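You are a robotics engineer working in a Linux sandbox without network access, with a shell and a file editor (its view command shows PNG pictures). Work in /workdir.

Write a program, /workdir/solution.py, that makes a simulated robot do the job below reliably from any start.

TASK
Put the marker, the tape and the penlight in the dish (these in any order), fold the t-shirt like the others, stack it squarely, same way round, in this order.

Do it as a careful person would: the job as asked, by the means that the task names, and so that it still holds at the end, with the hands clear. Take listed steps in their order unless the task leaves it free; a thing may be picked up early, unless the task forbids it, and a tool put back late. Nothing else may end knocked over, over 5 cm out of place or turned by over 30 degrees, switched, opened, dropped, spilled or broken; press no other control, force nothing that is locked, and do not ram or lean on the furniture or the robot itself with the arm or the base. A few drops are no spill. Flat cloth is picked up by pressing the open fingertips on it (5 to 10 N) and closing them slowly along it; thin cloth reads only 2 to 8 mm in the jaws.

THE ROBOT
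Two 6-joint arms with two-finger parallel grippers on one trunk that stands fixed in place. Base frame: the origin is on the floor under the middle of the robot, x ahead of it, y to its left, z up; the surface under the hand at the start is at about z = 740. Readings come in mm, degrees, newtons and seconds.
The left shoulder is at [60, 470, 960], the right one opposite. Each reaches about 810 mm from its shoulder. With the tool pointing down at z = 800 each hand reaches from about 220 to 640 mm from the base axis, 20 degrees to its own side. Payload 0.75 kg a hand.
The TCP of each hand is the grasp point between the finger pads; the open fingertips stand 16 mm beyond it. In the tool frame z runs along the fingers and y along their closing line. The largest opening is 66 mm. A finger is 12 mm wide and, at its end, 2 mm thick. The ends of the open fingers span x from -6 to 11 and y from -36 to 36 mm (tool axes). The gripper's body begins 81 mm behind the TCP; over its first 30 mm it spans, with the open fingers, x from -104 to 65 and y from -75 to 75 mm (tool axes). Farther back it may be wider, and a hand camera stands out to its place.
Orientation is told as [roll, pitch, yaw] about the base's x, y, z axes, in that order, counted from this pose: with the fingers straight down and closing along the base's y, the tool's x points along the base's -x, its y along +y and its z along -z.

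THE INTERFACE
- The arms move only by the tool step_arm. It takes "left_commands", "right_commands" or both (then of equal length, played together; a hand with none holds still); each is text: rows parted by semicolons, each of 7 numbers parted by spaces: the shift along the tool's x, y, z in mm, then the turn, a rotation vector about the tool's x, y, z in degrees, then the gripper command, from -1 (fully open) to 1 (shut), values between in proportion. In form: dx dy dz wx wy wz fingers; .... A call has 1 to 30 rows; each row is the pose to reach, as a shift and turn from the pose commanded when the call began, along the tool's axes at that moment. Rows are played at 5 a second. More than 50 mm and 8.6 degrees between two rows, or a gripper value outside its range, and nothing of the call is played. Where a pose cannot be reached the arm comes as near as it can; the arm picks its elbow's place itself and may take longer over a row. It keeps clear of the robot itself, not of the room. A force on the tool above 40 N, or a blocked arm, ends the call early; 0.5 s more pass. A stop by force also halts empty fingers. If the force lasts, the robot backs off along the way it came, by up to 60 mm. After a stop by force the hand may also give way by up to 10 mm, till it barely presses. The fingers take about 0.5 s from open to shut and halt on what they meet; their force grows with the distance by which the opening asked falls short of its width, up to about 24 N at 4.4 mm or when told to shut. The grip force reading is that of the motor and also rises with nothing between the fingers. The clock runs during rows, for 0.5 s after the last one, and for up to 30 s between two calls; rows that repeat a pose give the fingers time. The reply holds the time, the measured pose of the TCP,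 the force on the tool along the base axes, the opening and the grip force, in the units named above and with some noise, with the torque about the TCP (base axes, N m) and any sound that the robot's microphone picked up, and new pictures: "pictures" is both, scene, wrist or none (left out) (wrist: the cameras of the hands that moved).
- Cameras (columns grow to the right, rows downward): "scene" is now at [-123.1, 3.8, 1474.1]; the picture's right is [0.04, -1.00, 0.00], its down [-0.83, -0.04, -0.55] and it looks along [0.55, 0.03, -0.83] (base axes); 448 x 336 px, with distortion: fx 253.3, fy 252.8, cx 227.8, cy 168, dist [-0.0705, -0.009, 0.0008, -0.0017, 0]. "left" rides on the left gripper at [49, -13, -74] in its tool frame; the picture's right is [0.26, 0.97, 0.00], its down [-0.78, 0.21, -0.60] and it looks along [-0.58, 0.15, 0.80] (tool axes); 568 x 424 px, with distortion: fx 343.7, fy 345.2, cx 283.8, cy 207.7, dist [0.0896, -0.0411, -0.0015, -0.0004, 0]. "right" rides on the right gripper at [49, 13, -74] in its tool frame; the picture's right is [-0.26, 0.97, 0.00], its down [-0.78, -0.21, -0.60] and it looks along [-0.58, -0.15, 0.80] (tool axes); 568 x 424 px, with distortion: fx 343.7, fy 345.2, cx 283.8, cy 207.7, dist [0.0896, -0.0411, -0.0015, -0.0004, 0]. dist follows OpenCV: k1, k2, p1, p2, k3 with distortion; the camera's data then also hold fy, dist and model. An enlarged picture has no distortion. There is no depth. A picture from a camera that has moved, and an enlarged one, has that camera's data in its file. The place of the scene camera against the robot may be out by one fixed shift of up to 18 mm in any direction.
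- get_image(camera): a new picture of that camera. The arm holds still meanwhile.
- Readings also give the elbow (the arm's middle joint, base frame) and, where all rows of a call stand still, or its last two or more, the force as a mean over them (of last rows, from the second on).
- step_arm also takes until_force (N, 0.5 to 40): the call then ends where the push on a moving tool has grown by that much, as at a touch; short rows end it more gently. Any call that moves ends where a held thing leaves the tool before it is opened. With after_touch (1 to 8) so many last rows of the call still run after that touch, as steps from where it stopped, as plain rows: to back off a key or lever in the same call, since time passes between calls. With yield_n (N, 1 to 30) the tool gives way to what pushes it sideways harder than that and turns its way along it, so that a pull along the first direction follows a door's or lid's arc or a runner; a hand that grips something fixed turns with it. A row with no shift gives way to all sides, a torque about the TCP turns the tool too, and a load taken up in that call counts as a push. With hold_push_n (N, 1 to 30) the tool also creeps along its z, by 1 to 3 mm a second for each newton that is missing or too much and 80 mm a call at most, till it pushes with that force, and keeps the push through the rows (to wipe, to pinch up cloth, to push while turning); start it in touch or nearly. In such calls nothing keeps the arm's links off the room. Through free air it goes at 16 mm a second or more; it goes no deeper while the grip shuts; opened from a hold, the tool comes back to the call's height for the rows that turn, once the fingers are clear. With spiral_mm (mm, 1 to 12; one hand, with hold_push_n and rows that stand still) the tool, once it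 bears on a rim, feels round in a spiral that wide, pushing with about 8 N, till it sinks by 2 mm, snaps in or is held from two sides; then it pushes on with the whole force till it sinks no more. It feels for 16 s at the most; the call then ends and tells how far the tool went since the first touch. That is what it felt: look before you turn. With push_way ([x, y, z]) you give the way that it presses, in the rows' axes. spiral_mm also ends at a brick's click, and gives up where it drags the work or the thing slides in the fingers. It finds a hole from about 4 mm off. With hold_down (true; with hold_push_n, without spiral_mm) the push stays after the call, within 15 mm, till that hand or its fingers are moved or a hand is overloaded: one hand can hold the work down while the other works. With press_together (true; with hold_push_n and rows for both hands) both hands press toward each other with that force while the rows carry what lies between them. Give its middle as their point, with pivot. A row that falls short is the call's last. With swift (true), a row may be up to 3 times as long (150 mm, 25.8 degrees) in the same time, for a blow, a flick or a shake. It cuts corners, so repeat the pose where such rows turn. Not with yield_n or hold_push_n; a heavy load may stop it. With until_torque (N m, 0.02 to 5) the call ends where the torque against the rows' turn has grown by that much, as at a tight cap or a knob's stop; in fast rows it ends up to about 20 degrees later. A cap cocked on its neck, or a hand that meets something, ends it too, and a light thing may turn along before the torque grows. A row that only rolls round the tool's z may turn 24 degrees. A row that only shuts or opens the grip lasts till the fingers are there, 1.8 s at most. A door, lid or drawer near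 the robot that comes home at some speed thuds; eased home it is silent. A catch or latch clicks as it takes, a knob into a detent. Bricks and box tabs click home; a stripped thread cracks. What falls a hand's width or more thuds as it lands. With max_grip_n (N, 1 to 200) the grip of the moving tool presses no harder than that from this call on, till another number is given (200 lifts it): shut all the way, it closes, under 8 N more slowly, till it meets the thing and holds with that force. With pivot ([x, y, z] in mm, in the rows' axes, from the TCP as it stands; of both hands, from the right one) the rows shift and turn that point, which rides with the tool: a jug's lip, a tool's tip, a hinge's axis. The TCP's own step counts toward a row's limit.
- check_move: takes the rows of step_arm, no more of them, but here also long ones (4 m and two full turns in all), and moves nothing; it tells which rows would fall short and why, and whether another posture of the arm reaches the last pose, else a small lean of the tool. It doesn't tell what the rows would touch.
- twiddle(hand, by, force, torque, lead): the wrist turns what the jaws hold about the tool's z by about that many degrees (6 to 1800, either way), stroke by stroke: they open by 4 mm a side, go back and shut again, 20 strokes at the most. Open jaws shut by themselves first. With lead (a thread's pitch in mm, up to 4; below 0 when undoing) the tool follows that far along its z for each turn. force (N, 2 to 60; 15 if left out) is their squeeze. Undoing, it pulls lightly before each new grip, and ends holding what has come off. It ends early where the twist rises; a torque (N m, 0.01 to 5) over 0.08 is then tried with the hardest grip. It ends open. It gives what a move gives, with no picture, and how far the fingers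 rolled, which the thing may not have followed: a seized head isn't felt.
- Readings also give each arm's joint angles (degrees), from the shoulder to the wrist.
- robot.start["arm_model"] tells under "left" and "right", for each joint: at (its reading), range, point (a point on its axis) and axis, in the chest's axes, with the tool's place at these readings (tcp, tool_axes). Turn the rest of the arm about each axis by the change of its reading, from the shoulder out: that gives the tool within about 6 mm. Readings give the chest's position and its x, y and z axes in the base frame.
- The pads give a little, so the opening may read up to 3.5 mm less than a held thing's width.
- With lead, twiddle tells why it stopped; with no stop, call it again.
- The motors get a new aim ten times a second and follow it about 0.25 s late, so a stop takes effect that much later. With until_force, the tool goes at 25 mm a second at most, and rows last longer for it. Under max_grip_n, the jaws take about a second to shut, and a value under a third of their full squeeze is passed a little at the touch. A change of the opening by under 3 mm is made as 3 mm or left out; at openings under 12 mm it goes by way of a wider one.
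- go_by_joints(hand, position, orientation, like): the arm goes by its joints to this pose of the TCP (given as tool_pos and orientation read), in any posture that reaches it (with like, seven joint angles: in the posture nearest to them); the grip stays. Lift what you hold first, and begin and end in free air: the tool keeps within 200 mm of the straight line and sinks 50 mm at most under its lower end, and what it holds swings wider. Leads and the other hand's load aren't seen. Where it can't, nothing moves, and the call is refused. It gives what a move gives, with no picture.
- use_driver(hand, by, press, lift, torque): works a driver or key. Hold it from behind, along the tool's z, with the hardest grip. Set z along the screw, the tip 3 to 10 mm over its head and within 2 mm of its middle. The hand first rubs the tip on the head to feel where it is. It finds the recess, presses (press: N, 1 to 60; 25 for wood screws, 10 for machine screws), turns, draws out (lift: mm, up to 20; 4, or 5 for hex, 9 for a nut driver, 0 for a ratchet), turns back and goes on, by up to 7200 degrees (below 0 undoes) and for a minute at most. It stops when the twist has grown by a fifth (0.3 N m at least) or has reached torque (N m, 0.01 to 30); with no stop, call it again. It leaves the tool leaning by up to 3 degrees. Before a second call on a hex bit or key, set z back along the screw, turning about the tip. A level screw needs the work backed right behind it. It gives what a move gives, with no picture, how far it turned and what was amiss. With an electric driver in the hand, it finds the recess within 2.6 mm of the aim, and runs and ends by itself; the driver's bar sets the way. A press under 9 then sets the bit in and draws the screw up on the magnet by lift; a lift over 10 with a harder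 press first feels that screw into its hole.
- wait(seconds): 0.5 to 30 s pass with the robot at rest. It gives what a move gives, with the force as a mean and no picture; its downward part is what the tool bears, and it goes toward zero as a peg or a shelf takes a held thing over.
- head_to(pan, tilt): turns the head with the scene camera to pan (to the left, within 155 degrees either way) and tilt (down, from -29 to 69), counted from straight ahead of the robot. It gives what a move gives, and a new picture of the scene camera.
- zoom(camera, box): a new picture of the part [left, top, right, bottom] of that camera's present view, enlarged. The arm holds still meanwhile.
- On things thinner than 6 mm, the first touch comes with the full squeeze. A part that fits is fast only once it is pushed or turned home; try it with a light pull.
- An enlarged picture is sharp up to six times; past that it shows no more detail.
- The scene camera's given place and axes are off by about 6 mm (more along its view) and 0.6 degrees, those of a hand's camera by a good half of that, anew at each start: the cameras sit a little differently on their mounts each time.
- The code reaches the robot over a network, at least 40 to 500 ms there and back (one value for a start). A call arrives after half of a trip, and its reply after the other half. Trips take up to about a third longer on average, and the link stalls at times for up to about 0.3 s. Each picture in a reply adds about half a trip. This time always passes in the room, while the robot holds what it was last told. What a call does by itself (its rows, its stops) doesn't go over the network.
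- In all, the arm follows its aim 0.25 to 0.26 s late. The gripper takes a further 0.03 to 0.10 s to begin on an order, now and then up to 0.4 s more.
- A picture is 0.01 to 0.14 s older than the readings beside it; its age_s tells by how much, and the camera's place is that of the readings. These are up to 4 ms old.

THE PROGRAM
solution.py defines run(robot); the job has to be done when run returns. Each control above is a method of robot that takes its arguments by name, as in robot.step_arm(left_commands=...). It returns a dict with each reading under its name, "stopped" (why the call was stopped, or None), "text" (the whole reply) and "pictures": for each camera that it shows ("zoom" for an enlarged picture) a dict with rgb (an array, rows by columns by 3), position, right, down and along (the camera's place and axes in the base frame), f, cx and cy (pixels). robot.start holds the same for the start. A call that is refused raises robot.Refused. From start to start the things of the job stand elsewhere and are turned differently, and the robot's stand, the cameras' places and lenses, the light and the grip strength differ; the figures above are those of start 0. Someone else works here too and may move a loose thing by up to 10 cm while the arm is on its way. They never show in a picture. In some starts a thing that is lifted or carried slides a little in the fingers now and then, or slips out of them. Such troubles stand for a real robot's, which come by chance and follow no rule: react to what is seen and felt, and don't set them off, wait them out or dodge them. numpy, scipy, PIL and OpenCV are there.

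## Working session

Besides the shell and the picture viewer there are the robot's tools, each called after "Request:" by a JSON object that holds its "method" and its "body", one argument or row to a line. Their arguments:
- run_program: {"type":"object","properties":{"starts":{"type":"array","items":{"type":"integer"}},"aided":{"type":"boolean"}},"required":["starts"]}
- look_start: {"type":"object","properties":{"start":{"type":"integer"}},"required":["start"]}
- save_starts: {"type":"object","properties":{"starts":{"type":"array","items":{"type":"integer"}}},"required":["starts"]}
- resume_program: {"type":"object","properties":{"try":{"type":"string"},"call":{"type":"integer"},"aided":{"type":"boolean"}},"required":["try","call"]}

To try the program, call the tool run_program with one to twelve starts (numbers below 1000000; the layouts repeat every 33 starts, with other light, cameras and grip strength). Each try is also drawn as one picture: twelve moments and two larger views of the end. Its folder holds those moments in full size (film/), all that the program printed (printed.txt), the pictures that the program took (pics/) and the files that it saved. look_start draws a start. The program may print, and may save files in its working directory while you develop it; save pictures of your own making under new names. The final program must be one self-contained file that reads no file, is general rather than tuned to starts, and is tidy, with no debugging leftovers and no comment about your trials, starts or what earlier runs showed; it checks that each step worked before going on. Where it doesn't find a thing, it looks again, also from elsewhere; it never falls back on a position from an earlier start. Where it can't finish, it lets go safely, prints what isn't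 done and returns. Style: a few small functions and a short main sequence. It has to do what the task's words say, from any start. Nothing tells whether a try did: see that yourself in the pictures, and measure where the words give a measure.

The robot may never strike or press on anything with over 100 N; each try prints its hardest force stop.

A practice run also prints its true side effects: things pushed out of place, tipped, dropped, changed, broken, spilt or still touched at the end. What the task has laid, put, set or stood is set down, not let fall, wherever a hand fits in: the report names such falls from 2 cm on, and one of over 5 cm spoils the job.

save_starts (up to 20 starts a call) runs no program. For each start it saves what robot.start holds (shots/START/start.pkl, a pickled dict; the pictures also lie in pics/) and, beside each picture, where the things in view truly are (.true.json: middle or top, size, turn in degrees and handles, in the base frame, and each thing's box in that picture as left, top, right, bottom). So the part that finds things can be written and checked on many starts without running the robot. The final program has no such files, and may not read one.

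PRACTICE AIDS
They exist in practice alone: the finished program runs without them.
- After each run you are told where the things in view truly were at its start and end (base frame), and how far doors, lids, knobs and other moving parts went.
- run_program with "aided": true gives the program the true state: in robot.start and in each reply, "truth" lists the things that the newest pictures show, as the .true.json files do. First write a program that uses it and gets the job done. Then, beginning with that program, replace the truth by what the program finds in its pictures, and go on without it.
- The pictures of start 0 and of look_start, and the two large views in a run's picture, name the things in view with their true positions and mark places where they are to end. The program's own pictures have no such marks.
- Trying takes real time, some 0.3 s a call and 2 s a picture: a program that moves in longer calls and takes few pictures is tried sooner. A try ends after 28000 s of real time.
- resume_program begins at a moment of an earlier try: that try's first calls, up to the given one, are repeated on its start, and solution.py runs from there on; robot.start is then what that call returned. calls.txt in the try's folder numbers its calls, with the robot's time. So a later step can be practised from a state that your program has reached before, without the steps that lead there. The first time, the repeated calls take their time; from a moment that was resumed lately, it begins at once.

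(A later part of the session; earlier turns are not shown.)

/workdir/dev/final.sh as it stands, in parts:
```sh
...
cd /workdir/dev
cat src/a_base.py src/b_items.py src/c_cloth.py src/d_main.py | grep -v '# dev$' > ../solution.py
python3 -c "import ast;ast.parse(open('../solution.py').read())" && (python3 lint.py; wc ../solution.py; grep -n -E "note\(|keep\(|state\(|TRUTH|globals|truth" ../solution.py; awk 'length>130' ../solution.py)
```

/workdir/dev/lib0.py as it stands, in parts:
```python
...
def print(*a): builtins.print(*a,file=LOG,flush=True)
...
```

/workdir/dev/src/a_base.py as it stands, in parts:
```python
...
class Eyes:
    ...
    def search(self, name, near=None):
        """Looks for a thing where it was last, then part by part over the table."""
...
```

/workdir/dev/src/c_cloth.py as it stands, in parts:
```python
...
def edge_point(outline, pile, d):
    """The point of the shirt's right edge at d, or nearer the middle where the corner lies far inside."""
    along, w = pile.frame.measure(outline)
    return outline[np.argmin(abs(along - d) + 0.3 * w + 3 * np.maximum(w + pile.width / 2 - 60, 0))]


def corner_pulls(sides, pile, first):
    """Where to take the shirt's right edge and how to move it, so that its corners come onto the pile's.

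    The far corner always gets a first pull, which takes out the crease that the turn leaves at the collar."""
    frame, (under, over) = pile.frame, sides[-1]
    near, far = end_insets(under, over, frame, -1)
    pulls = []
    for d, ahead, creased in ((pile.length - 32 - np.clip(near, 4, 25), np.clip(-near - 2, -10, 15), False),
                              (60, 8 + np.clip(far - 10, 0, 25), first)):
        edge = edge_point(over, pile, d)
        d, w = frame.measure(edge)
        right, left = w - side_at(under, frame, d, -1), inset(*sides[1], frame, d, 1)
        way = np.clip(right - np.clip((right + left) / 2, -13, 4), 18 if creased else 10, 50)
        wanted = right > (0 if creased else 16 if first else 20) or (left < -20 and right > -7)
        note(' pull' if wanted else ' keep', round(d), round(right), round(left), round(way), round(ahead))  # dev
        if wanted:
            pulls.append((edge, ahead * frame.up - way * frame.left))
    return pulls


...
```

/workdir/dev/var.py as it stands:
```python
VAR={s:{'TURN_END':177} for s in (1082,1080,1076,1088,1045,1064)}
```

```bash
cd /workdir/dev && cat src/a_base.py
```

```text
"""Puts the marker, the tape and the penlight in the dish, folds the t-shirt and stacks it.

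The dish is slid aside while the job lasts, to make room for the t-shirt, which lies face down. Both
hands fold its hem up to the chest, and each folds one side in. The folded t-shirt is drawn up to the
pile and turned over onto it like a page, which leaves it face up with the collar on the far side;
then its corners are pulled onto the pile's. Lengths are in mm, angles in degrees.
"""
import math
import re
from collections import namedtuple
from contextlib import contextmanager

import cv2
import numpy as np
from scipy.optimize import least_squares
from scipy.spatial.transform import Rotation

TABLE = 740.0
SIDE = {'left': 1, 'right': -1}
DOWN = np.diag([-1.0, 1.0, -1.0])      # tool axes with the fingers straight down
TIP = np.array([2.5, 0.0, 16.0])       # middle of the fingertips in the tool frame
TIP_EDGE = np.array([6.0, 0.0, 0.0])   # from there to the corner that the head sees
OPEN, SHUT = 66.0, 0.0
EMPTY = 0.7                            # the most that the jaws read when shut on nothing
ARM_LENGTH = 585.0                     # from the shoulder to the wrist, nearly stretched
HAND_LENGTH = 208.0                    # from the wrist to the fingertips
TRUNK_CLEARANCE = 262.0                # nearer than this x the hand has to lean back

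TABLE_COLOUR = np.array([1.09, 1.0, 0.84])
# Hue range (OpenCV) and least saturation; length, width and height.
COLOURS = {'dish': (-8, 5, 120), 'penlight': (7, 15, 120), 'marker': (18, 32, 125),
           'tape': (45, 85, 60), 'cloth': (98, 125, 48)}
SIZES = {'dish': (170, 140, 30), 'penlight': (96, 30, 19), 'marker': (127, 19, 20), 'tape': (57, 52, 26)}
# Places in the dish, along it and across it: where a thing is lowered, and where it is slid to then.
SLOTS = {'penlight': ((-12, 24), (-32, 38)), 'tape': ((38, -14), (54, 6)), 'marker': ((-4, -39), (-4, -42))}

Thing = namedtuple('Thing', 'centre yaw height', defaults=[0])
Hold = namedtuple('Hold', 'along height')      # of the fingertips, from the middle of a thing's underside


class Failed(Exception):
    """A step could not be done."""


# ---------------------------------------------------------------- geometry

def heading(angle):
    return np.array([math.cos(math.radians(angle)), math.sin(math.radians(angle))])


def bearing(vector):
    return math.degrees(math.atan2(vector[1], vector[0]))


def nearest_turn(angle, wanted, period=180):
    return (angle - wanted + period / 2) % period - period / 2 + wanted


def at(xy, z):
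    return np.array([xy[0], xy[1], z], float)


def leaned(axes, lean, toward):
    """The tool tilted so that its fingers point by `lean` toward the bearing `toward`."""
    return Rotation.from_rotvec(lean * at(heading(toward - 90), 0), degrees=True).as_matrix() @ axes


def turned(axes, yaw):
    return Rotation.from_euler('z', yaw, degrees=True).as_matrix() @ axes


def tool(yaw, lean=0, toward=0):
    """Tool axes with the fingers closing across the bearing `yaw`."""
    return leaned(turned(DOWN, yaw), lean, toward)


def shoulder(hand):
    return np.array([60.0, 470.0 * SIDE[hand], 960.0])


def outward(hand, point):
    return bearing(point[:2] - shoulder(hand)[:2])


def to_wrist(hand, tip, axes):
    return tip - HAND_LENGTH * axes[:, 2] - shoulder(hand)


def forearm(hand, tip, axes):
    """The direction from the elbow to the wrist."""
    arm = to_wrist(hand, tip, axes)
    slope = math.atan2(arm[2], np.linalg.norm(arm[:2])) - math.acos(min(np.linalg.norm(arm) / ARM_LENGTH, 1))
    return at(math.cos(slope) * heading(bearing(arm)), math.sin(slope))


def untwisted(hand, tip, axes, twist):
    """The pose to ask for to get this one, if the forearm is rolled by `twist` (radians) more than it reads.

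    For the place of an upright hand, the head camera's calibration has made up for that already."""
    roll = twist * forearm(hand, tip, axes)
    return tip - np.cross(roll, HAND_LENGTH * (axes[:, 2] - DOWN[:, 2])), Rotation.from_rotvec(-roll).as_matrix() @ axes


def reaching(hand, tip, axes, toward=None):
    """The axes, tilted outward no more than it takes to reach the point."""
    toward = outward(hand, tip) if toward is None else toward
    for lean in range(80):
        if np.linalg.norm(to_wrist(hand, tip, leaned(axes, lean, toward))) <= ARM_LENGTH:
            return leaned(axes, lean, toward)
    return leaned(axes, 45, toward)


def level(hand, tip, yaw):
    """Axes that close across `yaw` and reach the point with the two fingertips at nearly one height."""
    yaw = nearest_turn(yaw, outward(hand, tip))
    back = np.clip((TRUNK_CLEARANCE + 20 - tip[0]) * 0.3, 0, 18)
    return reaching(hand, tip, tool(yaw, back, 180), yaw + bearing(heading(outward(hand, tip) - yaw) * (1, 0.1)))


def turn_between(hand, begin, end):
    """The rotation vector from one way point to the next that doesn't lead the wrist into its stop."""
    turn = Rotation.from_matrix(begin[1].T @ end[1]).as_rotvec()
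    angle = np.linalg.norm(turn)
    halfway = begin[1] @ Rotation.from_rotvec(turn / 2).as_matrix()
    if angle > 2 and halfway[:2, 0] @ heading(outward(hand, (begin[0] + end[0]) / 2)) > 0:
        return turn * (1 - 2 * math.pi / angle)
    return turn


def lowest(axes, opening):
    """How far the lowest corner of the fingertips stands under their middle."""
    return 8.5 * abs(axes[2, 0]) + (opening / 2 + 2) * abs(axes[2, 1])


class Frame:
    """A t-shirt's axes on the table: d runs from the neck to the hem, w to the left."""

    def __init__(self, neck, yaw):
        self.neck, self.yaw = np.array(neck, float), yaw
        self.up, self.left = heading(yaw), heading(yaw + 90)

    def __call__(self, d, w, z=TABLE):
        return at(self.neck - d * self.up + w * self.left, z)

    def measure(self, points):
        offset = np.asarray(points)[..., :2] - self.neck
        return -offset @ self.up, offset @ self.left


# ---------------------------------------------------------------- arms

class Arms:
    """Moves the fingertips through way points (tip, axes, opening); None keeps a value."""

    def __init__(self, robot):
        self.robot, self.reply = robot, robot.start
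        self.aim = {hand: (self.tip(hand), self.axes(hand), OPEN) for hand in SIDE}

    def axes(self, hand):
        return Rotation.from_euler('xyz', self.reply[hand + '_orientation'], degrees=True).as_matrix() @ DOWN

    def tip(self, hand):
        return np.array(self.reply[hand + '_tool_pos']) + self.axes(hand) @ TIP

    def width(self, hand):
        return self.reply[hand + '_width']

    def plan(self, ways, step):
        """Rows that lead through the way points, as many for one hand as for the other."""
        poses = {hand: [self.aim[hand]] for hand in ways}
        for goals in zip(*ways.values()):
            legs = {}
            for hand, goal in zip(ways, goals):
                begin = poses[hand][-1]
                end = [b if g is None else g for b, g in zip(begin, (*goal, None, None))]
                legs[hand] = begin, end, turn_between(hand, begin, end)
            count = math.ceil(max(max(np.linalg.norm(end[0] - begin[0]) / step, np.linalg.norm(turn) / 0.14, 1)
                                  for begin, end, turn in legs.values()) - 1e-6)
            for hand, (begin, end, turn) in legs.items():
                poses[hand] += [(begin[0] + f * (end[0] - begin[0]),
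                                 begin[1] @ Rotation.from_rotvec(f * turn).as_matrix(),
                                 begin[2] + f * (end[2] - begin[2])) for f in np.linspace(0, 1, count + 1)[1:]]
        return {hand: rows[1:] for hand, rows in poses.items()}

    def move(self, ways, step=47, hold=0):
        """Returns whether the way was played to its end; rows that fall short are passed over."""
        ways = {hand: rows + rows[-1:] * hold for hand, rows in self.plan(ways, step).items()}
        for _ in range(10):
            poses = self.plan(ways, step)
            played = self.play({hand: rows[:21] for hand, rows in poses.items()})
            ways = {hand: rows[played:] for hand, rows in poses.items() if rows[played:]}
            if self.reply['stopped'] or not ways:
                break
        return not self.reply['stopped'] and not ways

    def play(self, poses, **options):
        """Sends one call and returns how many of its rows were played: it ends at a row that falls short."""
        commands = {}
        for hand, rows in poses.items():
            tip0, axes0, _ = self.aim[hand]
            commands[hand + '_commands'] = '; '.join(' '.join('%.3f' % value for value in (
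                *(axes0.T @ (tip - axes @ TIP - tip0) + TIP),
                *Rotation.from_matrix(axes0.T @ axes).as_rotvec(degrees=True),
                1 - 2 * opening / OPEN)) for tip, axes, opening in rows)
        self.reply = self.robot.step_arm(**commands, **options)
        short = re.search(r'out of reach\D*(\d+)', self.reply['text'])
        played = int(short[1]) if short else len(rows)
        if self.reply['stopped'] or short: note('STOP', self.reply['t'], self.reply['stopped'], len(rows), [l[:250] for l in self.reply['text'].split('\n') if 'out of reach' in l], {h: (np.round(poses[h][played - 1][0]), np.round(self.tip(h) - poses[h][played - 1][0])) for h in poses})  # dev
        for hand, rows in poses.items():
            tip, axes, opening = rows[played - 1]
            if self.reply['stopped'] or (short and np.linalg.norm(self.tip(hand) - tip) > 12):
                tip, axes = self.tip(hand), self.axes(hand)
            self.aim[hand] = tip, axes, opening
        return played

    def approach(self, tips, step=14):
        """Goes the rest of the way from where the soft joints have really got to."""
        return self.move({hand: [(self.aim[hand][0] + tip - self.tip(hand),)] for hand, tip in tips.items()}, step, 1)

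    def settle(self, hand, tip):
        """Comes down to a point until it is met, each time from above, so that the joints stick alike."""
        for _ in range(3):
            error = tip - self.tip(hand)
            if np.linalg.norm(error) < 2.5:
                break
            self.move({hand: [(self.aim[hand][0] + error + (0, 0, 25),), (self.aim[hand][0] + error,)]}, 14, 1)

    def lower(self, hand, tip):
        """Lets the hand down to a point. Returns how far above it the hand stays."""
        self.approach({hand: tip})
        for _ in range(2):
            above = self.tip(hand)[2] - tip[2]
            if above > 2:
                self.move({hand: [(self.aim[hand][0] - (0, 0, min(above, 6)),)]}, hold=2)
        return self.tip(hand)[2] - tip[2]

    def shift(self, hands, *offsets, step=47):
        return self.move({hand: [(self.aim[hand][0] + offset,) for offset in offsets] for hand in hands}, step)

    def feel(self, offsets, force):
        """Moves the hands slowly by their offsets until the push on one has grown by `force`."""
        ways = {hand: [(self.aim[hand][0] + offset,)] for hand, offset in offsets.items()}
        self.play(self.plan(ways, 5), until_force=force)

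    def grip(self, hands, opening):
        return self.move({hand: [(None, None, opening)] for hand in hands}, hold=1)

    def rise(self, hands, *offsets):
        """Like shift, but the empty hands tilt outward where they would come near full stretch."""
        return self.move({hand: [(self.aim[hand][0] + offset, reaching(hand, self.aim[hand][0] + offset, self.aim[hand][1]))
                                 for offset in offsets] for hand in hands})

    def park(self, hands=SIDE):
        """Raises the hands and takes them out of the head's view."""
        for _ in range(3):
            ways = {}
            for hand in hands:
                tip, axes, _ = self.aim[hand]
                above = at(tip + 0.08 * (shoulder(hand) - tip), max(tip[2], 900))
                ways[hand] = [(above, reaching(hand, above, axes)), (at((330, 660 * SIDE[hand]), 1070), tool(0))]
            if self.move(ways):
                return
        raise Failed('the hands could not be taken clear')

    def leave_off(self):
        """Lowers whatever the hands still hold until it touches, lets go and takes them clear."""
        for hand in SIDE:
            if self.aim[hand][2] == SHUT and self.width(hand) > EMPTY:
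                self.move({hand: [(at(self.tip(hand), min(self.tip(hand)[2], TABLE + 90)),)]}, 20)
                self.feel({hand: (0, 0, TABLE + 8 - self.tip(hand)[2])}, 15)
                self.grip([hand], min(self.width(hand) + 30, OPEN))
        self.park()


# ---------------------------------------------------------------- eyes

def project(picture, points):
    offset = np.asarray(points, float) - picture['position']
    depth = offset @ picture['along']
    return np.stack([picture['cx'] + picture['f'] * (offset @ picture['right']) / depth,
                     picture['cy'] + picture['f'] * (offset @ picture['down']) / depth], -1)


def on_plane(picture, pixels, z):
    slopes = (np.reshape(pixels, (-1, 2)) - [picture['cx'], picture['cy']]) / picture['f']
    rays = slopes @ np.array([picture['right'], picture['down']]) + picture['along']
    return (picture['position'] + rays * (z - picture['position'][2]) / rays[:, 2:])[:, :2].astype(np.float32)


def sampled(picture, points):
    """The picture's colours at a grid of points."""
    pixels = project(picture, points).astype(np.float32)
    return cv2.remap(cv2.GaussianBlur(picture['rgb'], (0, 0), 1), pixels, None, cv2.INTER_LINEAR)


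def grid(xs, ys, z):
    x, y = np.meshgrid(xs, ys, indexing='ij')
    return np.dstack([x, y, np.full(x.shape, z)])


def white_balance(picture):
    """The gains that take a camera's colour cast out, judged by the bare table."""
    rgb = sampled(picture, grid(np.arange(250, 850, 5.0), np.arange(-700, 700, 5.0), TABLE)).reshape(-1, 3) + 1.0
    table = rgb[(abs(rgb[:, 0] / rgb[:, 2] - 1.38) < 0.38) & (rgb[:, 1] > 95) & (rgb.max(1) < 250)]
    return TABLE_COLOUR / np.median(table / table[:, 1:2], axis=0) if len(table) > 150 else np.ones(3)


def corrected(picture, error):
    """The picture with its camera shifted by error[:3] and rotated by error[3:]."""
    turn = Rotation.from_rotvec(error[3:], degrees=True)
    return {**picture, 'position': picture['position'] + error[:3],
            **{axis: turn.apply(picture[axis]) for axis in ('right', 'down', 'along')}}


def patches(mask):
    """Outlines of a mask's patches, the largest first."""
    mask = cv2.morphologyEx(mask.astype(np.uint8), cv2.MORPH_OPEN, np.ones((3, 3), np.uint8))
    outlines = cv2.findContours(mask, cv2.RETR_EXTERNAL, cv2.CHAIN_APPROX_NONE)[0]
    return sorted((o for o in outlines if cv2.contourArea(o) > 30), key=cv2.contourArea, reverse=True)


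def coloured(picture, name):
    hsv = cv2.cvtColor(cv2.GaussianBlur(picture['rgb'], (0, 0), 0.8), cv2.COLOR_RGB2HSV).astype(int)
    low, high, saturation = COLOURS[name]
    return patches(((hsv[..., 0] - low) % 180 <= high - low) & (hsv[..., 1] >= saturation) & (hsv[..., 2] > 40))


def footprint(picture, outline, base, height):
    """What a block stands on: the overlap of its outline as cast on its bottom and on its top."""
    area, overlap = cv2.intersectConvexConvex(*(
        cv2.convexHull(on_plane(picture, outline, base + part * height)) for part in (0.12, 0.88)))
    if area < 150:
        return None
    centre, sides, yaw = cv2.minAreaRect(overlap)
    return Thing(np.array(centre), yaw if sides[0] >= sides[1] else yaw + 90, height), np.array(sorted(sides)[::-1])


def spot_thing(picture, name, base=TABLE, tolerance=1.0):
    """The patch or patches of the thing's colour that have its size, lying flat or else on its edge, if any."""
    length, width, height = SIZES[name]
    outlines = coloured(picture, name)
    outlines += [np.concatenate(outlines[:count]) for count in (2, 3) if count <= len(outlines)]
    for sides, tall in (((length, width), height), ((length, height), width)):
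        slack = 9 + 0.12 * np.array(sides)
        prints = filter(None, (footprint(picture, outline, base, tall) for outline in outlines))
        misfit, thing = min(((max(abs(size - sides) / slack), thing) for thing, size in prints),
                            key=lambda pair: pair[0], default=(2, None))
        if misfit < tolerance:
            return thing
        if name == 'dish':
            break
    return None


def spot_fingertip(picture, tip, axes):
    """The pixel where the dark, shut fingers end."""
    rgb = cv2.GaussianBlur(picture['rgb'], (0, 0), 1).astype(int)
    expected = project(picture, tip)
    along = expected - project(picture, tip - 30 * axes[:, 2])
    along /= np.linalg.norm(along)
    scale = picture['f'] / np.linalg.norm(tip - picture['position'])
    offset = (np.dstack(np.indices(rgb.shape[:2])[::-1]) - expected) / scale
    window = np.linalg.norm(offset, axis=2) < 45
    dark = (rgb.max(2) < 0.55 * np.percentile(rgb.max(2), 60)) & (np.ptp(rgb, axis=2) < 18)
    outlines = patches(dark & window)
    if not outlines:
        return None
    pixels = outlines[0][:, 0]
    return pixels[pixels @ along > (pixels @ along).max() - 2].mean(0)


class Eyes:
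    """Enlarged pictures in true colours; the head camera's place is corrected against the fingertips."""

    def __init__(self, robot):
        self.robot, self.error = robot, np.zeros(6)
        self.view = robot.head_to(pan=-8, tilt=50)['pictures']['scene']
        pictures = {**robot.start['pictures'], 'scene': self.view}
        self.gains = {camera: white_balance(picture) for camera, picture in pictures.items()}
        note('gains', {c: np.round(g, 2) for c, g in self.gains.items()})  # dev

    def enlarged(self, camera, box):
        reply = self.robot.zoom(camera=camera, box=[int(edge) for edge in box])
        if 'truth' in reply and camera == 'scene': truths(reply)  # dev
        picture = reply['pictures']['zoom']
        return {**picture, 'rgb': np.clip(picture['rgb'] * self.gains[camera], 0, 255).astype(np.uint8)}

    def look(self, centre, radius):
        """A picture of what lies within `radius` (one number, or along x and y) of a point."""
        corners = [np.array(centre) + at(np.array([a, b]) * radius, 0) for a in (-1, 1) for b in (-1, 1)]
        pixels = project(self.view, corners)
        size = self.view['rgb'].shape[1::-1]
        box = [*np.clip(pixels.min(0), 0, size), *np.clip(pixels.max(0), 0, size)]
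        self.last = corrected(self.enlarged('scene', box), self.error); return self.last  # dev
        return corrected(self.enlarged('scene', box), self.error)

    def from_hand(self, hand):
        height, width, _ = self.robot.start['pictures'][hand]['rgb'].shape
        return self.enlarged(hand, [0, 0, width, height])

    def calibrate(self, arms):
        sightings = []

        def misses(error):
            return np.array([(project(corrected(picture, error), tip) - pixel) * 900 / picture['f']
                             for picture, tip, pixel in sightings])

        for places in (((520, 330, 805), (390, -580, 830)), ((510, 140, 815), (540, -290, 810)),
                       ((340, 80, 815), (330, -200, 815)), ((340, 300, 810), (440, -220, 815))):
            arms.move({hand: [(np.add(place, (0, 0, 40)), tool(0), SHUT), (np.array(place, float),)]
                       for hand, place in zip(SIDE, places)}, hold=1)
            for hand in SIDE:
                tip = arms.tip(hand) + arms.axes(hand) @ TIP_EDGE
                picture = self.look(tip, 70)
                pixel = spot_fingertip(picture, tip, arms.axes(hand))
                if pixel is not None:
                    sightings.append((picture, tip, pixel))
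        if len(sightings) < 4:
            raise Failed('the head camera does not see the fingertips')
        self.error = least_squares(lambda e: np.r_[misses(e).ravel() / 2, e[:3] / 12, e[3:] / 0.5],
                                   np.zeros(6), loss='soft_l1').x
        note('calib', np.round(self.error, 1), np.round(misses(self.error)).tolist())  # dev
        if np.median(np.linalg.norm(misses(self.error), axis=1)) > 8:
            raise Failed('the head camera and the arms disagree')

    def search(self, name, near=None):
        """Looks for a thing where it was last, then part by part over the table."""
        parts = [(x, y, TABLE) for y in (380, -330, 20, -620) for x in (370, 680)]
        for centre in ([at(near, TABLE)] if near is not None else []) + parts:
            thing = spot_thing(self.look(centre, (230, 260)), name)
            if thing:
                return thing
        return None
```

```bash
cd /workdir/dev && ls ../runs | tail -5; ls ../runs/037* | head -30; cat wv.py; python3 wv.py 037 1042 0,-1 2 700
```

```text
037_start1079
037_start1080
037_start1081
037_start1082
037_start1088
../runs/037_start1042:
00_stays.pkl
01_stays.pkl
02_pick_penlight.pkl
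03_hand_penlight.pkl
04_lifted_penlight.pkl
05_stays.pkl
06_in_penlight.pkl
07_pick_tape.pkl
08_hand_tape.pkl
09_lifted_tape.pkl
10_pick_tape.pkl
11_hand_tape.pkl
12_lifted_tape.pkl
13_pick_tape.pkl
14_hand_tape.pkl
15_lifted_tape.pkl
16_stays.pkl
17_in_tape.pkl
18_pick_marker.pkl
19_hand_marker.pkl
20_hand_marker.pkl
21_lifted_marker.pkl
22_pick_marker.pkl
23_hand_marker.pkl
24_lifted_marker.pkl
25_stays.pkl
26_in_marker.pkl
27_init.pkl
28_freed.pkl
# wrist views as plan pictures with the pile's outline: wv.py RUN starts rounds cols w   (dev runs)
from row import *
import os,re
src=open('/workdir/dev/src/dev_head.py').read()+'IDS={};VAR={}\n'+''.join(open('/workdir/dev/src/'+f+'.py').read() for f in('a_base','b_items','c_cloth','d_main')); cwd=os.getcwd(); os.chdir('/tmp/mock'); G={}; exec(src,G); os.chdir(cwd)
def plan(pile,bare,cov,ox,oy,w,line=True):
    out=np.zeros((w,w,3),np.uint8); res=440/w; txt=''
    for side in (-1,1):
        b,c=bare[side],cov[side]; under,over=G['outlines_on_pile'](b,c,pile,side)
        c=G['corrected'](c,np.r_[0,0,0,G['view_error'](b,pile,side).as_rotvec(degrees=True)])
        im=ortho([c],z=pile.top+17,xr=(165+ox,605+ox),yr=(-805+oy,-365+oy),res=res,grid=False)[:w,:w].copy()
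        im=np.clip(im*(150/np.median(im[im[...,2]>im[...,0]*1.3][:,2])),0,255).astype(np.uint8)
        m=np.zeros((w,w),np.uint8); cv2.polylines(m,[np.int32(np.c_[(-365+oy-under[:,1])/res,(605+ox-under[:,0])/res])],True,1,1)
        m[int(w*.22):int(w*.85),int(w*.25):int(w*.75)]=0
        if line: im[m>0]=(255,0,0)
        sl=slice(0,w//2-int(w*.05)) if side>0 else slice(w//2-int(w*.05),w); out[:,sl]=im[:,sl]
        txt+=' %s %s %s'%('L' if side>0 else 'R',[round(G['inset'](under,over,pile.frame,d,side)) for d in (70,120,190,260,319)],[round(x) for x in G['end_insets'](under,over,pile.frame,side)])
    return out,txt.replace(', ',',')
if __name__=='__main__':
  run=sys.argv[1]; ims=[]; w=int(sys.argv[5]) if len(sys.argv)>5 else 400
  for s in sys.argv[2].split(','):
    d=f'../runs/{run}_start{s}/'; ox,oy=OFF.get(int(s)%33,(0,0))
    if os.path.exists(d+'log.txt'):
        l=[l for l in open(d+'log.txt') if '] pile [' in l][0]
        v=[float(x) for x in re.findall(r'-?\d+\.?\d*',l[7:])]; pile=G['Pile'](G['Frame'](v[:2],v[2]),*v[3:6])
        W={-1:[loadpic(f) for f in sorted(glob.glob(d+'*wpile0.pkl'))],1:[loadpic(f) for f in sorted(glob.glob(d+'*wpile1.pkl'))]}
    else:
        pile=G['Pile'](G['Frame']((561+ox,-587+oy),0.3),354,279,775); gain=G['white_balance'](loadpic(d+'pics/000_right.png')); ps=[]
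        for f in sorted(glob.glob(d+'pics/*_zoom.json')):
            j=json.load(open(f))
            if 1120<j['position'][2]<1210 and j['position'][1]<-200:
                p=loadpic(f[:-5]+'.png'); p['rgb']=np.clip(p['rgb']*gain,0,255).astype(np.uint8); ps.append(p)
        W={-1:ps[1::2],1:ps[2::2]}
    n=len(W[1])-1
    for r in map(int,sys.argv[3].split(',')):
        if r>=n or n<1: ims.append(np.zeros((w,w,3),np.uint8)); continue
        r=r%n; out,txt=plan(pile,{k:v[0] for k,v in W.items()},{k:v[r+1] for k,v in W.items()},ox,oy,w,len(sys.argv)<7)
        if not os.path.exists(d+'log.txt'): print(s,'r%d/%d'%(r,n),txt)
        ims.append(label(out,f'{s} r{r}'))
  sheet(ims,int(sys.argv[4]),'out/b.png')
```

View /workdir/dev/out/b.png

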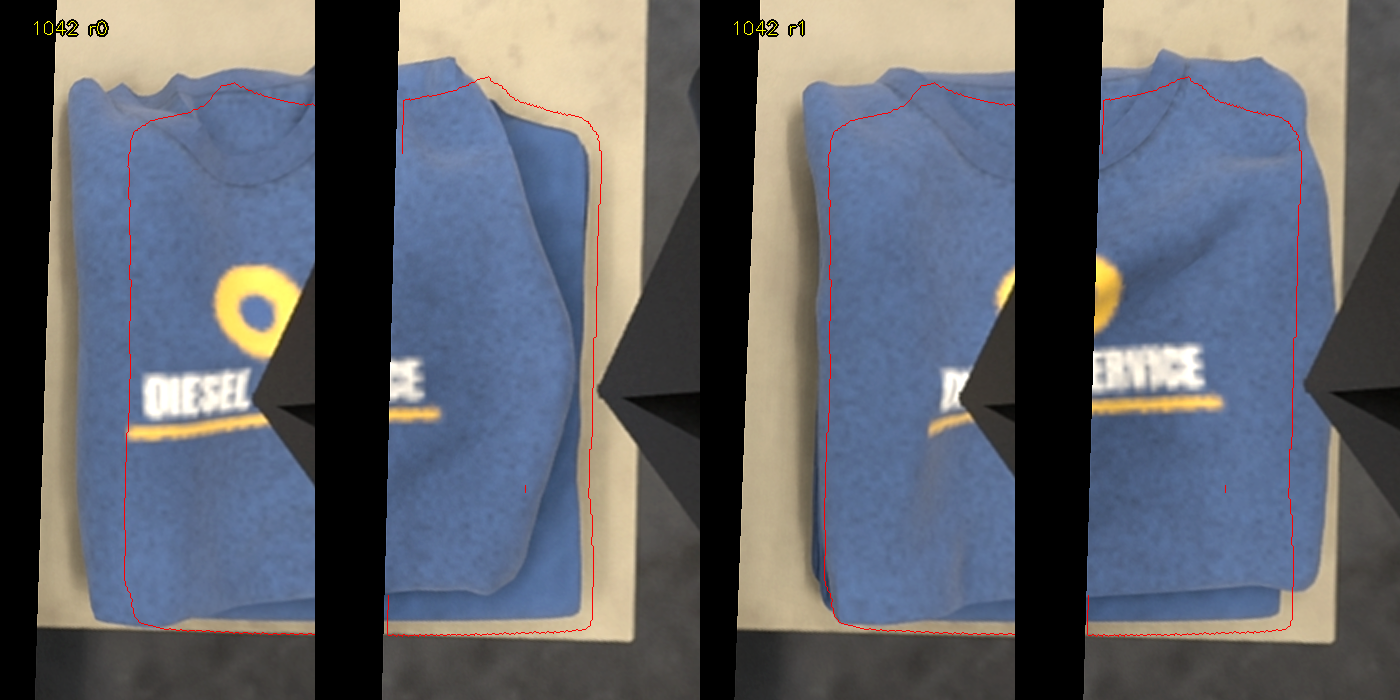

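```bash
cd /workdir/dev && tail -40 ../runs/037_start1042/log.txt | cut -c1-250; ls ../runs/037_start1042 | tail -30
```

```text
[ 871]  along [138, 138, 137, 133, 130, 128, 128, 123]
[ 871]  flap right 138 -0.3 [215.  44.]
[ 921]  press {'left': ([1.7, 0.0, 2.2], 10.1)}
[ 939]  press {'left': ([2.4, -0.3, 5.0], 14.9)}
[1031]  pinch {'left': 3.4} t 274.7
[1120]  along [0, 0, 0, 111, 111, 109, 107, 106]
[1120]  flap left 106 4.4 [220. -48.]
[1147]  along [0, 0, 0, 109, 109, 107, 104, 103]
[1147]  flap left 106 2.6 [219. -53.]
[1206]  trim [ 1.5  0.8 -1.8] 0.8
[1217]  packet [124, 114, 110, -139, -136, -129] 243
[1217]  fold 499 turned 2.5 neck [624. -68.] [613.0, -66.0, 742.0]
[1217] flap {'own': [[547, -188, 763], [540, 35, 766], [420, -24, 771], [431, -112, 770]], 'nec': [613.0, -66.0, 742.0], 'top': 797.0, 'cor': [[599, 64, 752], [256, 48, 771], [251, -179, 754], [605, -199, 746]]} [[435, -587, 769, -89.0], [453, -593, 
[1255]  press {'right': ([3.9, 4.2, 8.4], 14.1)}
[1330]  pinch {'right': 2.7} t 309.9
[1396]  fold 279 turned 1.1 neck [ 626. -327.] [619.0, -295.0, 742.0]
[1421]  fold 246 turned 1.2 neck [ 626. -327.] [618.0, -327.0, 742.0]
[1456] dragged {'own': [[554, -432, 763], [554, -215, 766], [433, -266, 763], [441, -365, 770]], 'nec': [624.0, -322.0, 742.0], 'top': 792.0, 'cor': [[614, -191, 748], [268, -200, 765], [270, -445, 768], [610, -450, 753]]} [[435, -587, 769, -89.0], [
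[1457]  corner [  4. 392.] 12
[1511]  press {'right': ([3.6, 1.9, 5.6], 10.1)}
[1591]  pinch {'right': 7.2} t 329.4
[1888]  side -1 insets [47, 27, 10, 21, 42] near,far [ 24. -10.]
[1888]  side 1 insets [-34, -33, -30, -29, -23] near,far [ 5. -7.]
[1888]  pull 305 40 -26 36 -10
[1888]  pull 60 53 -35 49 8
[1964]  ppinch [ 0. -0.  5.] -4 [-0.3, -2.9, 11.0] 8.0
[2009]  held 7.2
[2124]  ppinch [ 0. -1.  2.] -6 [0.4, -1.1, 9.0] 4.6
[2179] STOP 372.2 stopped in row 7 (right hand): the force on the tool passed its limit at 40 N (the readings are from after the stop); the commanded pose is now the measured one 7 [] {'right': (array([ 563., -722.,  817.]), array([4., 5., 0.]))}
[2179]  held 4.2
[2246]  side -1 insets [-12, -18, -18, -21, -13] near,far [ 26. -13.]
[2246]  side 1 insets [-11, -3, -6, -6, -3] near,far [ 8. -6.]
[2246]  keep 304 -15 -7 10 -10
[2246]  keep 60 -5 -13 10 8
[2249] end1 {'own': [[555, -450, 798], [550, -691, 791], [478, -565, 788], [441, -504, 801]], 'nec': [627.0, -571.0, 770.0], 'top': 824.0, 'cor': [[605, -430, 779], [267, -458, 809], [291, -736, 794], [619, -723, 778]]} [[435, -586, 769, -89.0], [453
[2249]  misfit 26
[2258]  stays [10.  7.]
[2260]  stays [10.  6.]
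[2266] dish [340. 298.] 1 3 [  3. -74.] [ -2. -78.] [343.0, 304.0, 755.0]
[2269] FAILED an edge of the t-shirt lies 26 mm from the pile's ['stacking it squarely', 'putting the full dish back']
23_hand_marker.pkl
24_lifted_marker.pkl
25_stays.pkl
26_in_marker.pkl
27_init.pkl
28_freed.pkl
29_half.pkl
30_sidefold.pkl
31_sidefold.pkl
32_sidefold.pkl
33_sidefold.pkl
34_sidefold.pkl
35_wpile0.pkl
36_wpile1.pkl
37_flap.pkl
38_dragged.pkl
39_wpile0.pkl
40_wpile1.pkl
41_wpile0.pkl
42_wpile1.pkl
43_end1.pkl
44_stays.pkl
45_stays.pkl
calls.txt
film
film.png
log.txt
pics
printed.txt
solution.py
```

```bash
cd /workdir/dev && cat > ni.py <<'E'
import sys,glob,re,os
for run in sys.argv[1:]:
  for d in sorted(glob.glob(f'../runs/{run}_start*/log.txt')):
    L=[l for l in open(d) if re.search(r'\] +(side|pull|corner) ',l)]
    o=''
    for l in L:
        v=[int(float(x)) for x in re.findall(r'-?\d+\.?\d*',l[7:])]
        if ' side -1' in l: o+=' |R %s n%d f%d'%(v[1:6],v[6],v[7])
        elif ' side 1' in l: o+=' L[%d,%d,%d] n%d f%d'%(v[1],v[3],v[5],v[6],v[7])
        elif 'pull' in l: o+=' P%d(%d,%d)'%(v[0],v[3],v[4])
        else: o+=' c%d/%d'%(v[0],v[2])
    print(run,d.split('start')[1][:4],o.replace(', ',','))
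E
python3 ni.py 035 036 037
```

```text
035 1009  c3/11 |R [54,23,9,10,35] n13 f12 L[-29,-32,-22] n-1 f-4 P315(31,-10) P60(50,10) |R [9,-2,-11,-13,-7] n12 f-12 L[-7,-20,-9] n-1 f-6
035 1012  c-8/0 |R [24,11,6,10,24] n-5 f-2 L[-5,-5,-8] n5 f-5 P322(23,3) P60(23,8) |R [-4,-4,-7,-5,-2] n6 f-5 L[9,9,8] n0 f-11
035 1026  c3/11 |R [58,32,13,10,23] n-15 f19 L[-15,-8,-8] n-14 f4 P317(20,13) P60(50,17) |R [27,15,7,7,5] n-9 f12 L[-17,-5,1] n-18 f4 P60(27,10) |R [6,4,2,4,5] n-9 f10 L[-5,-3,8] n-13 f-2
035 1031  c-11/-3 |R [34,17,10,18,36] n-7 f15 L[-10,-12,-23] n8 f-9 P316(41,5) P60(35,13) |R [-6,-8,-6,2,5] n7 f-1 L[-1,4,-1] n4 f-10
035 1041  c-2/6 |R [25,11,11,17,37] n0 f-6 L[-22,-29,-31] n5 f-1 P322(35,-2) P60(24,8) |R [-5,-6,-7,-9,-3] n5 f-10 L[-8,-11,-4] n-3 f-11
035 1043  c-13/-5 |R [36,19,6,3,13] n-18 f15 L[7,-4,-3] n-3 f4 P61(37,13) |R [0,-1,-1,3,9] n-16 f3 L[8,5,6] n-2 f-3
035 1047  c-2/6 |R [44,20,5,8,10] n-8 f12 L[-5,-5,-4] n-3 f-6 P60(48,10) |R [2,-1,-4,3,10] n-7 f0 L[3,7,-4] n0 f-10
035 1048  c-12/-4 |R [10,5,-2,4,12] n5 f-14 L[-9,-5,-8] n11 f3 P60(18,8) |R [-6,-10,-10,-3,6] n8 f-8 L[9,7,-6] n10 f-11
035 1049  c-6/2 |R [54,29,10,10,15] n-6 f15 L[-4,-4,-13] n7 f-7 P60(50,13) |R [9,7,4,9,9] n-4 f9 L[-6,-5,-6] n8 f-9
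035 1058  c-16/-8 |R [22,10,1,9,29] n1 f5 L[-3,-5,-20] n10 f-9 P322(29,-3) P60(24,8) |R [7,-3,-7,-7,-1] n6 f-2 L[-4,1,-6] n-2 f-9
035 1063  c-17/-9 |R [44,24,10,10,30] n-19 f16 L[-6,-10,-16] n3 f-4 P319(38,15) P60(50,14) |R [7,5,1,0,5] n5 f3 L[-5,-6,6] n-5 f-5
035 1079  c-6/2 |R [47,22,6,7,11] n-10 f16 L[-3,-3,-13] n-3 f-2 P60(50,14) |R [6,5,1,5,12] n-10 f13 L[-3,-4,-12] n-4 f-4
036 1009 
036 1011 
036 1026 
036 1043 
036 1048 
036 1049 
036 1055 
036 1079 
037 1042  c4/12 |R [47,27,10,21,42] n24 f-10 L[-34,-30,-23] n5 f-7 P305(36,-10) P60(49,8) |R [-12,-18,-18,-21,-13] n26 f-13 L[-11,-6,-3] n8 f-6
037 1044  c-8/0 |R [11,9,-1,6,16] n-5 f-10 L[9,4,-5] n10 f-10 P319(13,3) P61(18,8) |R [1,-3,-5,-2,4] n6 f-7 L[16,12,10] n8 f-11
037 1045  c-8/0 |R [27,11,3,3,12] n9 f-14 L[-12,-5,-5] n9 f-2 P60(27,8) |R [-2,-6,-7,-3,9] n11 f-9 L[13,10,5] n11 f-10
037 1059  c-7/1 |R [26,18,10,10,34] n-14 f13 L[-5,-14,-10] n-1 f-2 P320(31,12) P60(24,11) |R [3,-2,-6,-3,0] n4 f7 L[3,-1,1] n0 f-8
037 1063  c-7/1 |R [18,10,5,10,26] n-4 f-5 L[0,-9,-15] n-2 f-11 P320(25,2) P60(18,8) |R [2,-4,-8,-4,1] n2 f-3 L[0,2,-5] n-3 f-9
037 1064  c-15/-7 |R [24,10,11,15,32] n-3 f13 L[-7,-10,-24] n8 f-10 P316(32,1) P60(24,11) |R [5,3,2,0,5] n5 f-7 L[-6,-6,-5] n0 f-9
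037 1076  c-1/7 |R [29,10,4,8,16] n-7 f11 L[-8,-4,-10] n-2 f-1 P321(14,5) P60(29,9) |R [0,-3,-6,-4,1] n6 f-5 L[-4,4,-1] n-4 f-8
037 1079  c-3/5 |R [26,15,8,8,17] n-6 f15 L[4,0,-7] n7 f-9 P317(14,4) P60(26,13) |R [1,0,-2,-2,4] n3 f-4 L[6,8,3] n4 f-10
037 1080  c1/9 |R [34,11,9,10,19] n5 f12 L[-10,-12,-19] n11 f-7 P315(19,-7) P60(38,10) |R [0,-6,-10,-11,-8] n7 f-6 L[-3,4,-5] n8 f-11
037 1081  c7/15 |R [23,11,11,9,11] n8 f-1 L[-39,-28,-2] n1 f2 P313(12,-10) P60(32,8) |R [-12,-11,-9,-9,-4] n0 f-9 L[-8,-6,14] n10 f-12
037 1082  c-8/0 |R [32,14,9,10,22] n2 f7 L[-16,-14,-7] n2 f-8 P314(20,-4) P60(36,8) |R [0,-5,-5,-3,0] n1 f-8 L[-2,2,8] n1 f-10
037 1088  c-21/-13 |R [27,11,8,11,39] n1 f-11 L[-14,-9,-19] n11 f-8 P325(39,-3) P60(29,8) |R [-7,-13,-12,-13,-8] n11 f-8 L[12,12,13] n0 f-12
```

```bash
cd /workdir/dev && cp -r src src_037 && python3 - <<'E'
p='src/c_cloth.py'; s=open(p).read()
old=s[s.index("    for d, ahead, creased in ((pile.length - 32"):s.index("        edge = edge_point(over, pile, d)")]
new='''    for d, ahead, creased in ((pile.length - 32 - np.clip(near, 4, 25), np.clip(-near - 2, -25, 15), False),
                              (60, 8 + np.clip(far - 10, 0, 25) - np.clip(near - 12, 0, 15), first)):
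'''
s=s.replace(old,new)
s=s.replace("way = np.clip(right - np.clip((right + left) / 2, -13, 4), 18 if creased else 10, 50)","way = np.clip(right - np.clip((right + left) / 2 + 2, -11, 5), 18 if creased else 0, 50)")
s=s.replace("or (left < -20 and right > -7)\n","or (left < -20 and right > -7) or ahead < -20\n")
open(p,'w').write(s)
E
diff src_037/c_cloth.py src/c_cloth.py; echo 'VAR={}' > var.py; ./build.sh; python3 mock.py 2 | tail -3; ./final.sh; cp ../solution.py sol_038.py; cp -r src src_038
```

```text
477,478c477,478
<     for d, ahead, creased in ((pile.length - 32 - np.clip(near, 4, 25), np.clip(-near - 2, -10, 15), False),
<                               (60, 8 + np.clip(far - 10, 0, 25), first)):
---
>     for d, ahead, creased in ((pile.length - 32 - np.clip(near, 4, 25), np.clip(-near - 2, -25, 15), False),
>                               (60, 8 + np.clip(far - 10, 0, 25) - np.clip(near - 12, 0, 15), first)):
482,483c482,483
<         way = np.clip(right - np.clip((right + left) / 2, -13, 4), 18 if creased else 10, 50)
<         wanted = right > (0 if creased else 16 if first else 20) or (left < -20 and right > -7)
---
>         way = np.clip(right - np.clip((right + left) / 2 + 2, -11, 5), 18 if creased else 0, 50)
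>         wanted = right > (0 if creased else 16 if first else 20) or (left < -20 and right > -7) or ahead < -20
built
Stopped, as an edge of the t-shirt lies 59 mm from the pile's. Not made sure of: stacking it squarely, putting the full dish back.
2 154 238.50000000000014
unused top set()
unused methods Failed []
unused methods Frame []
unused methods Arms []
unused methods Eyes []
 1233  7476 58190 ../solution.py
```

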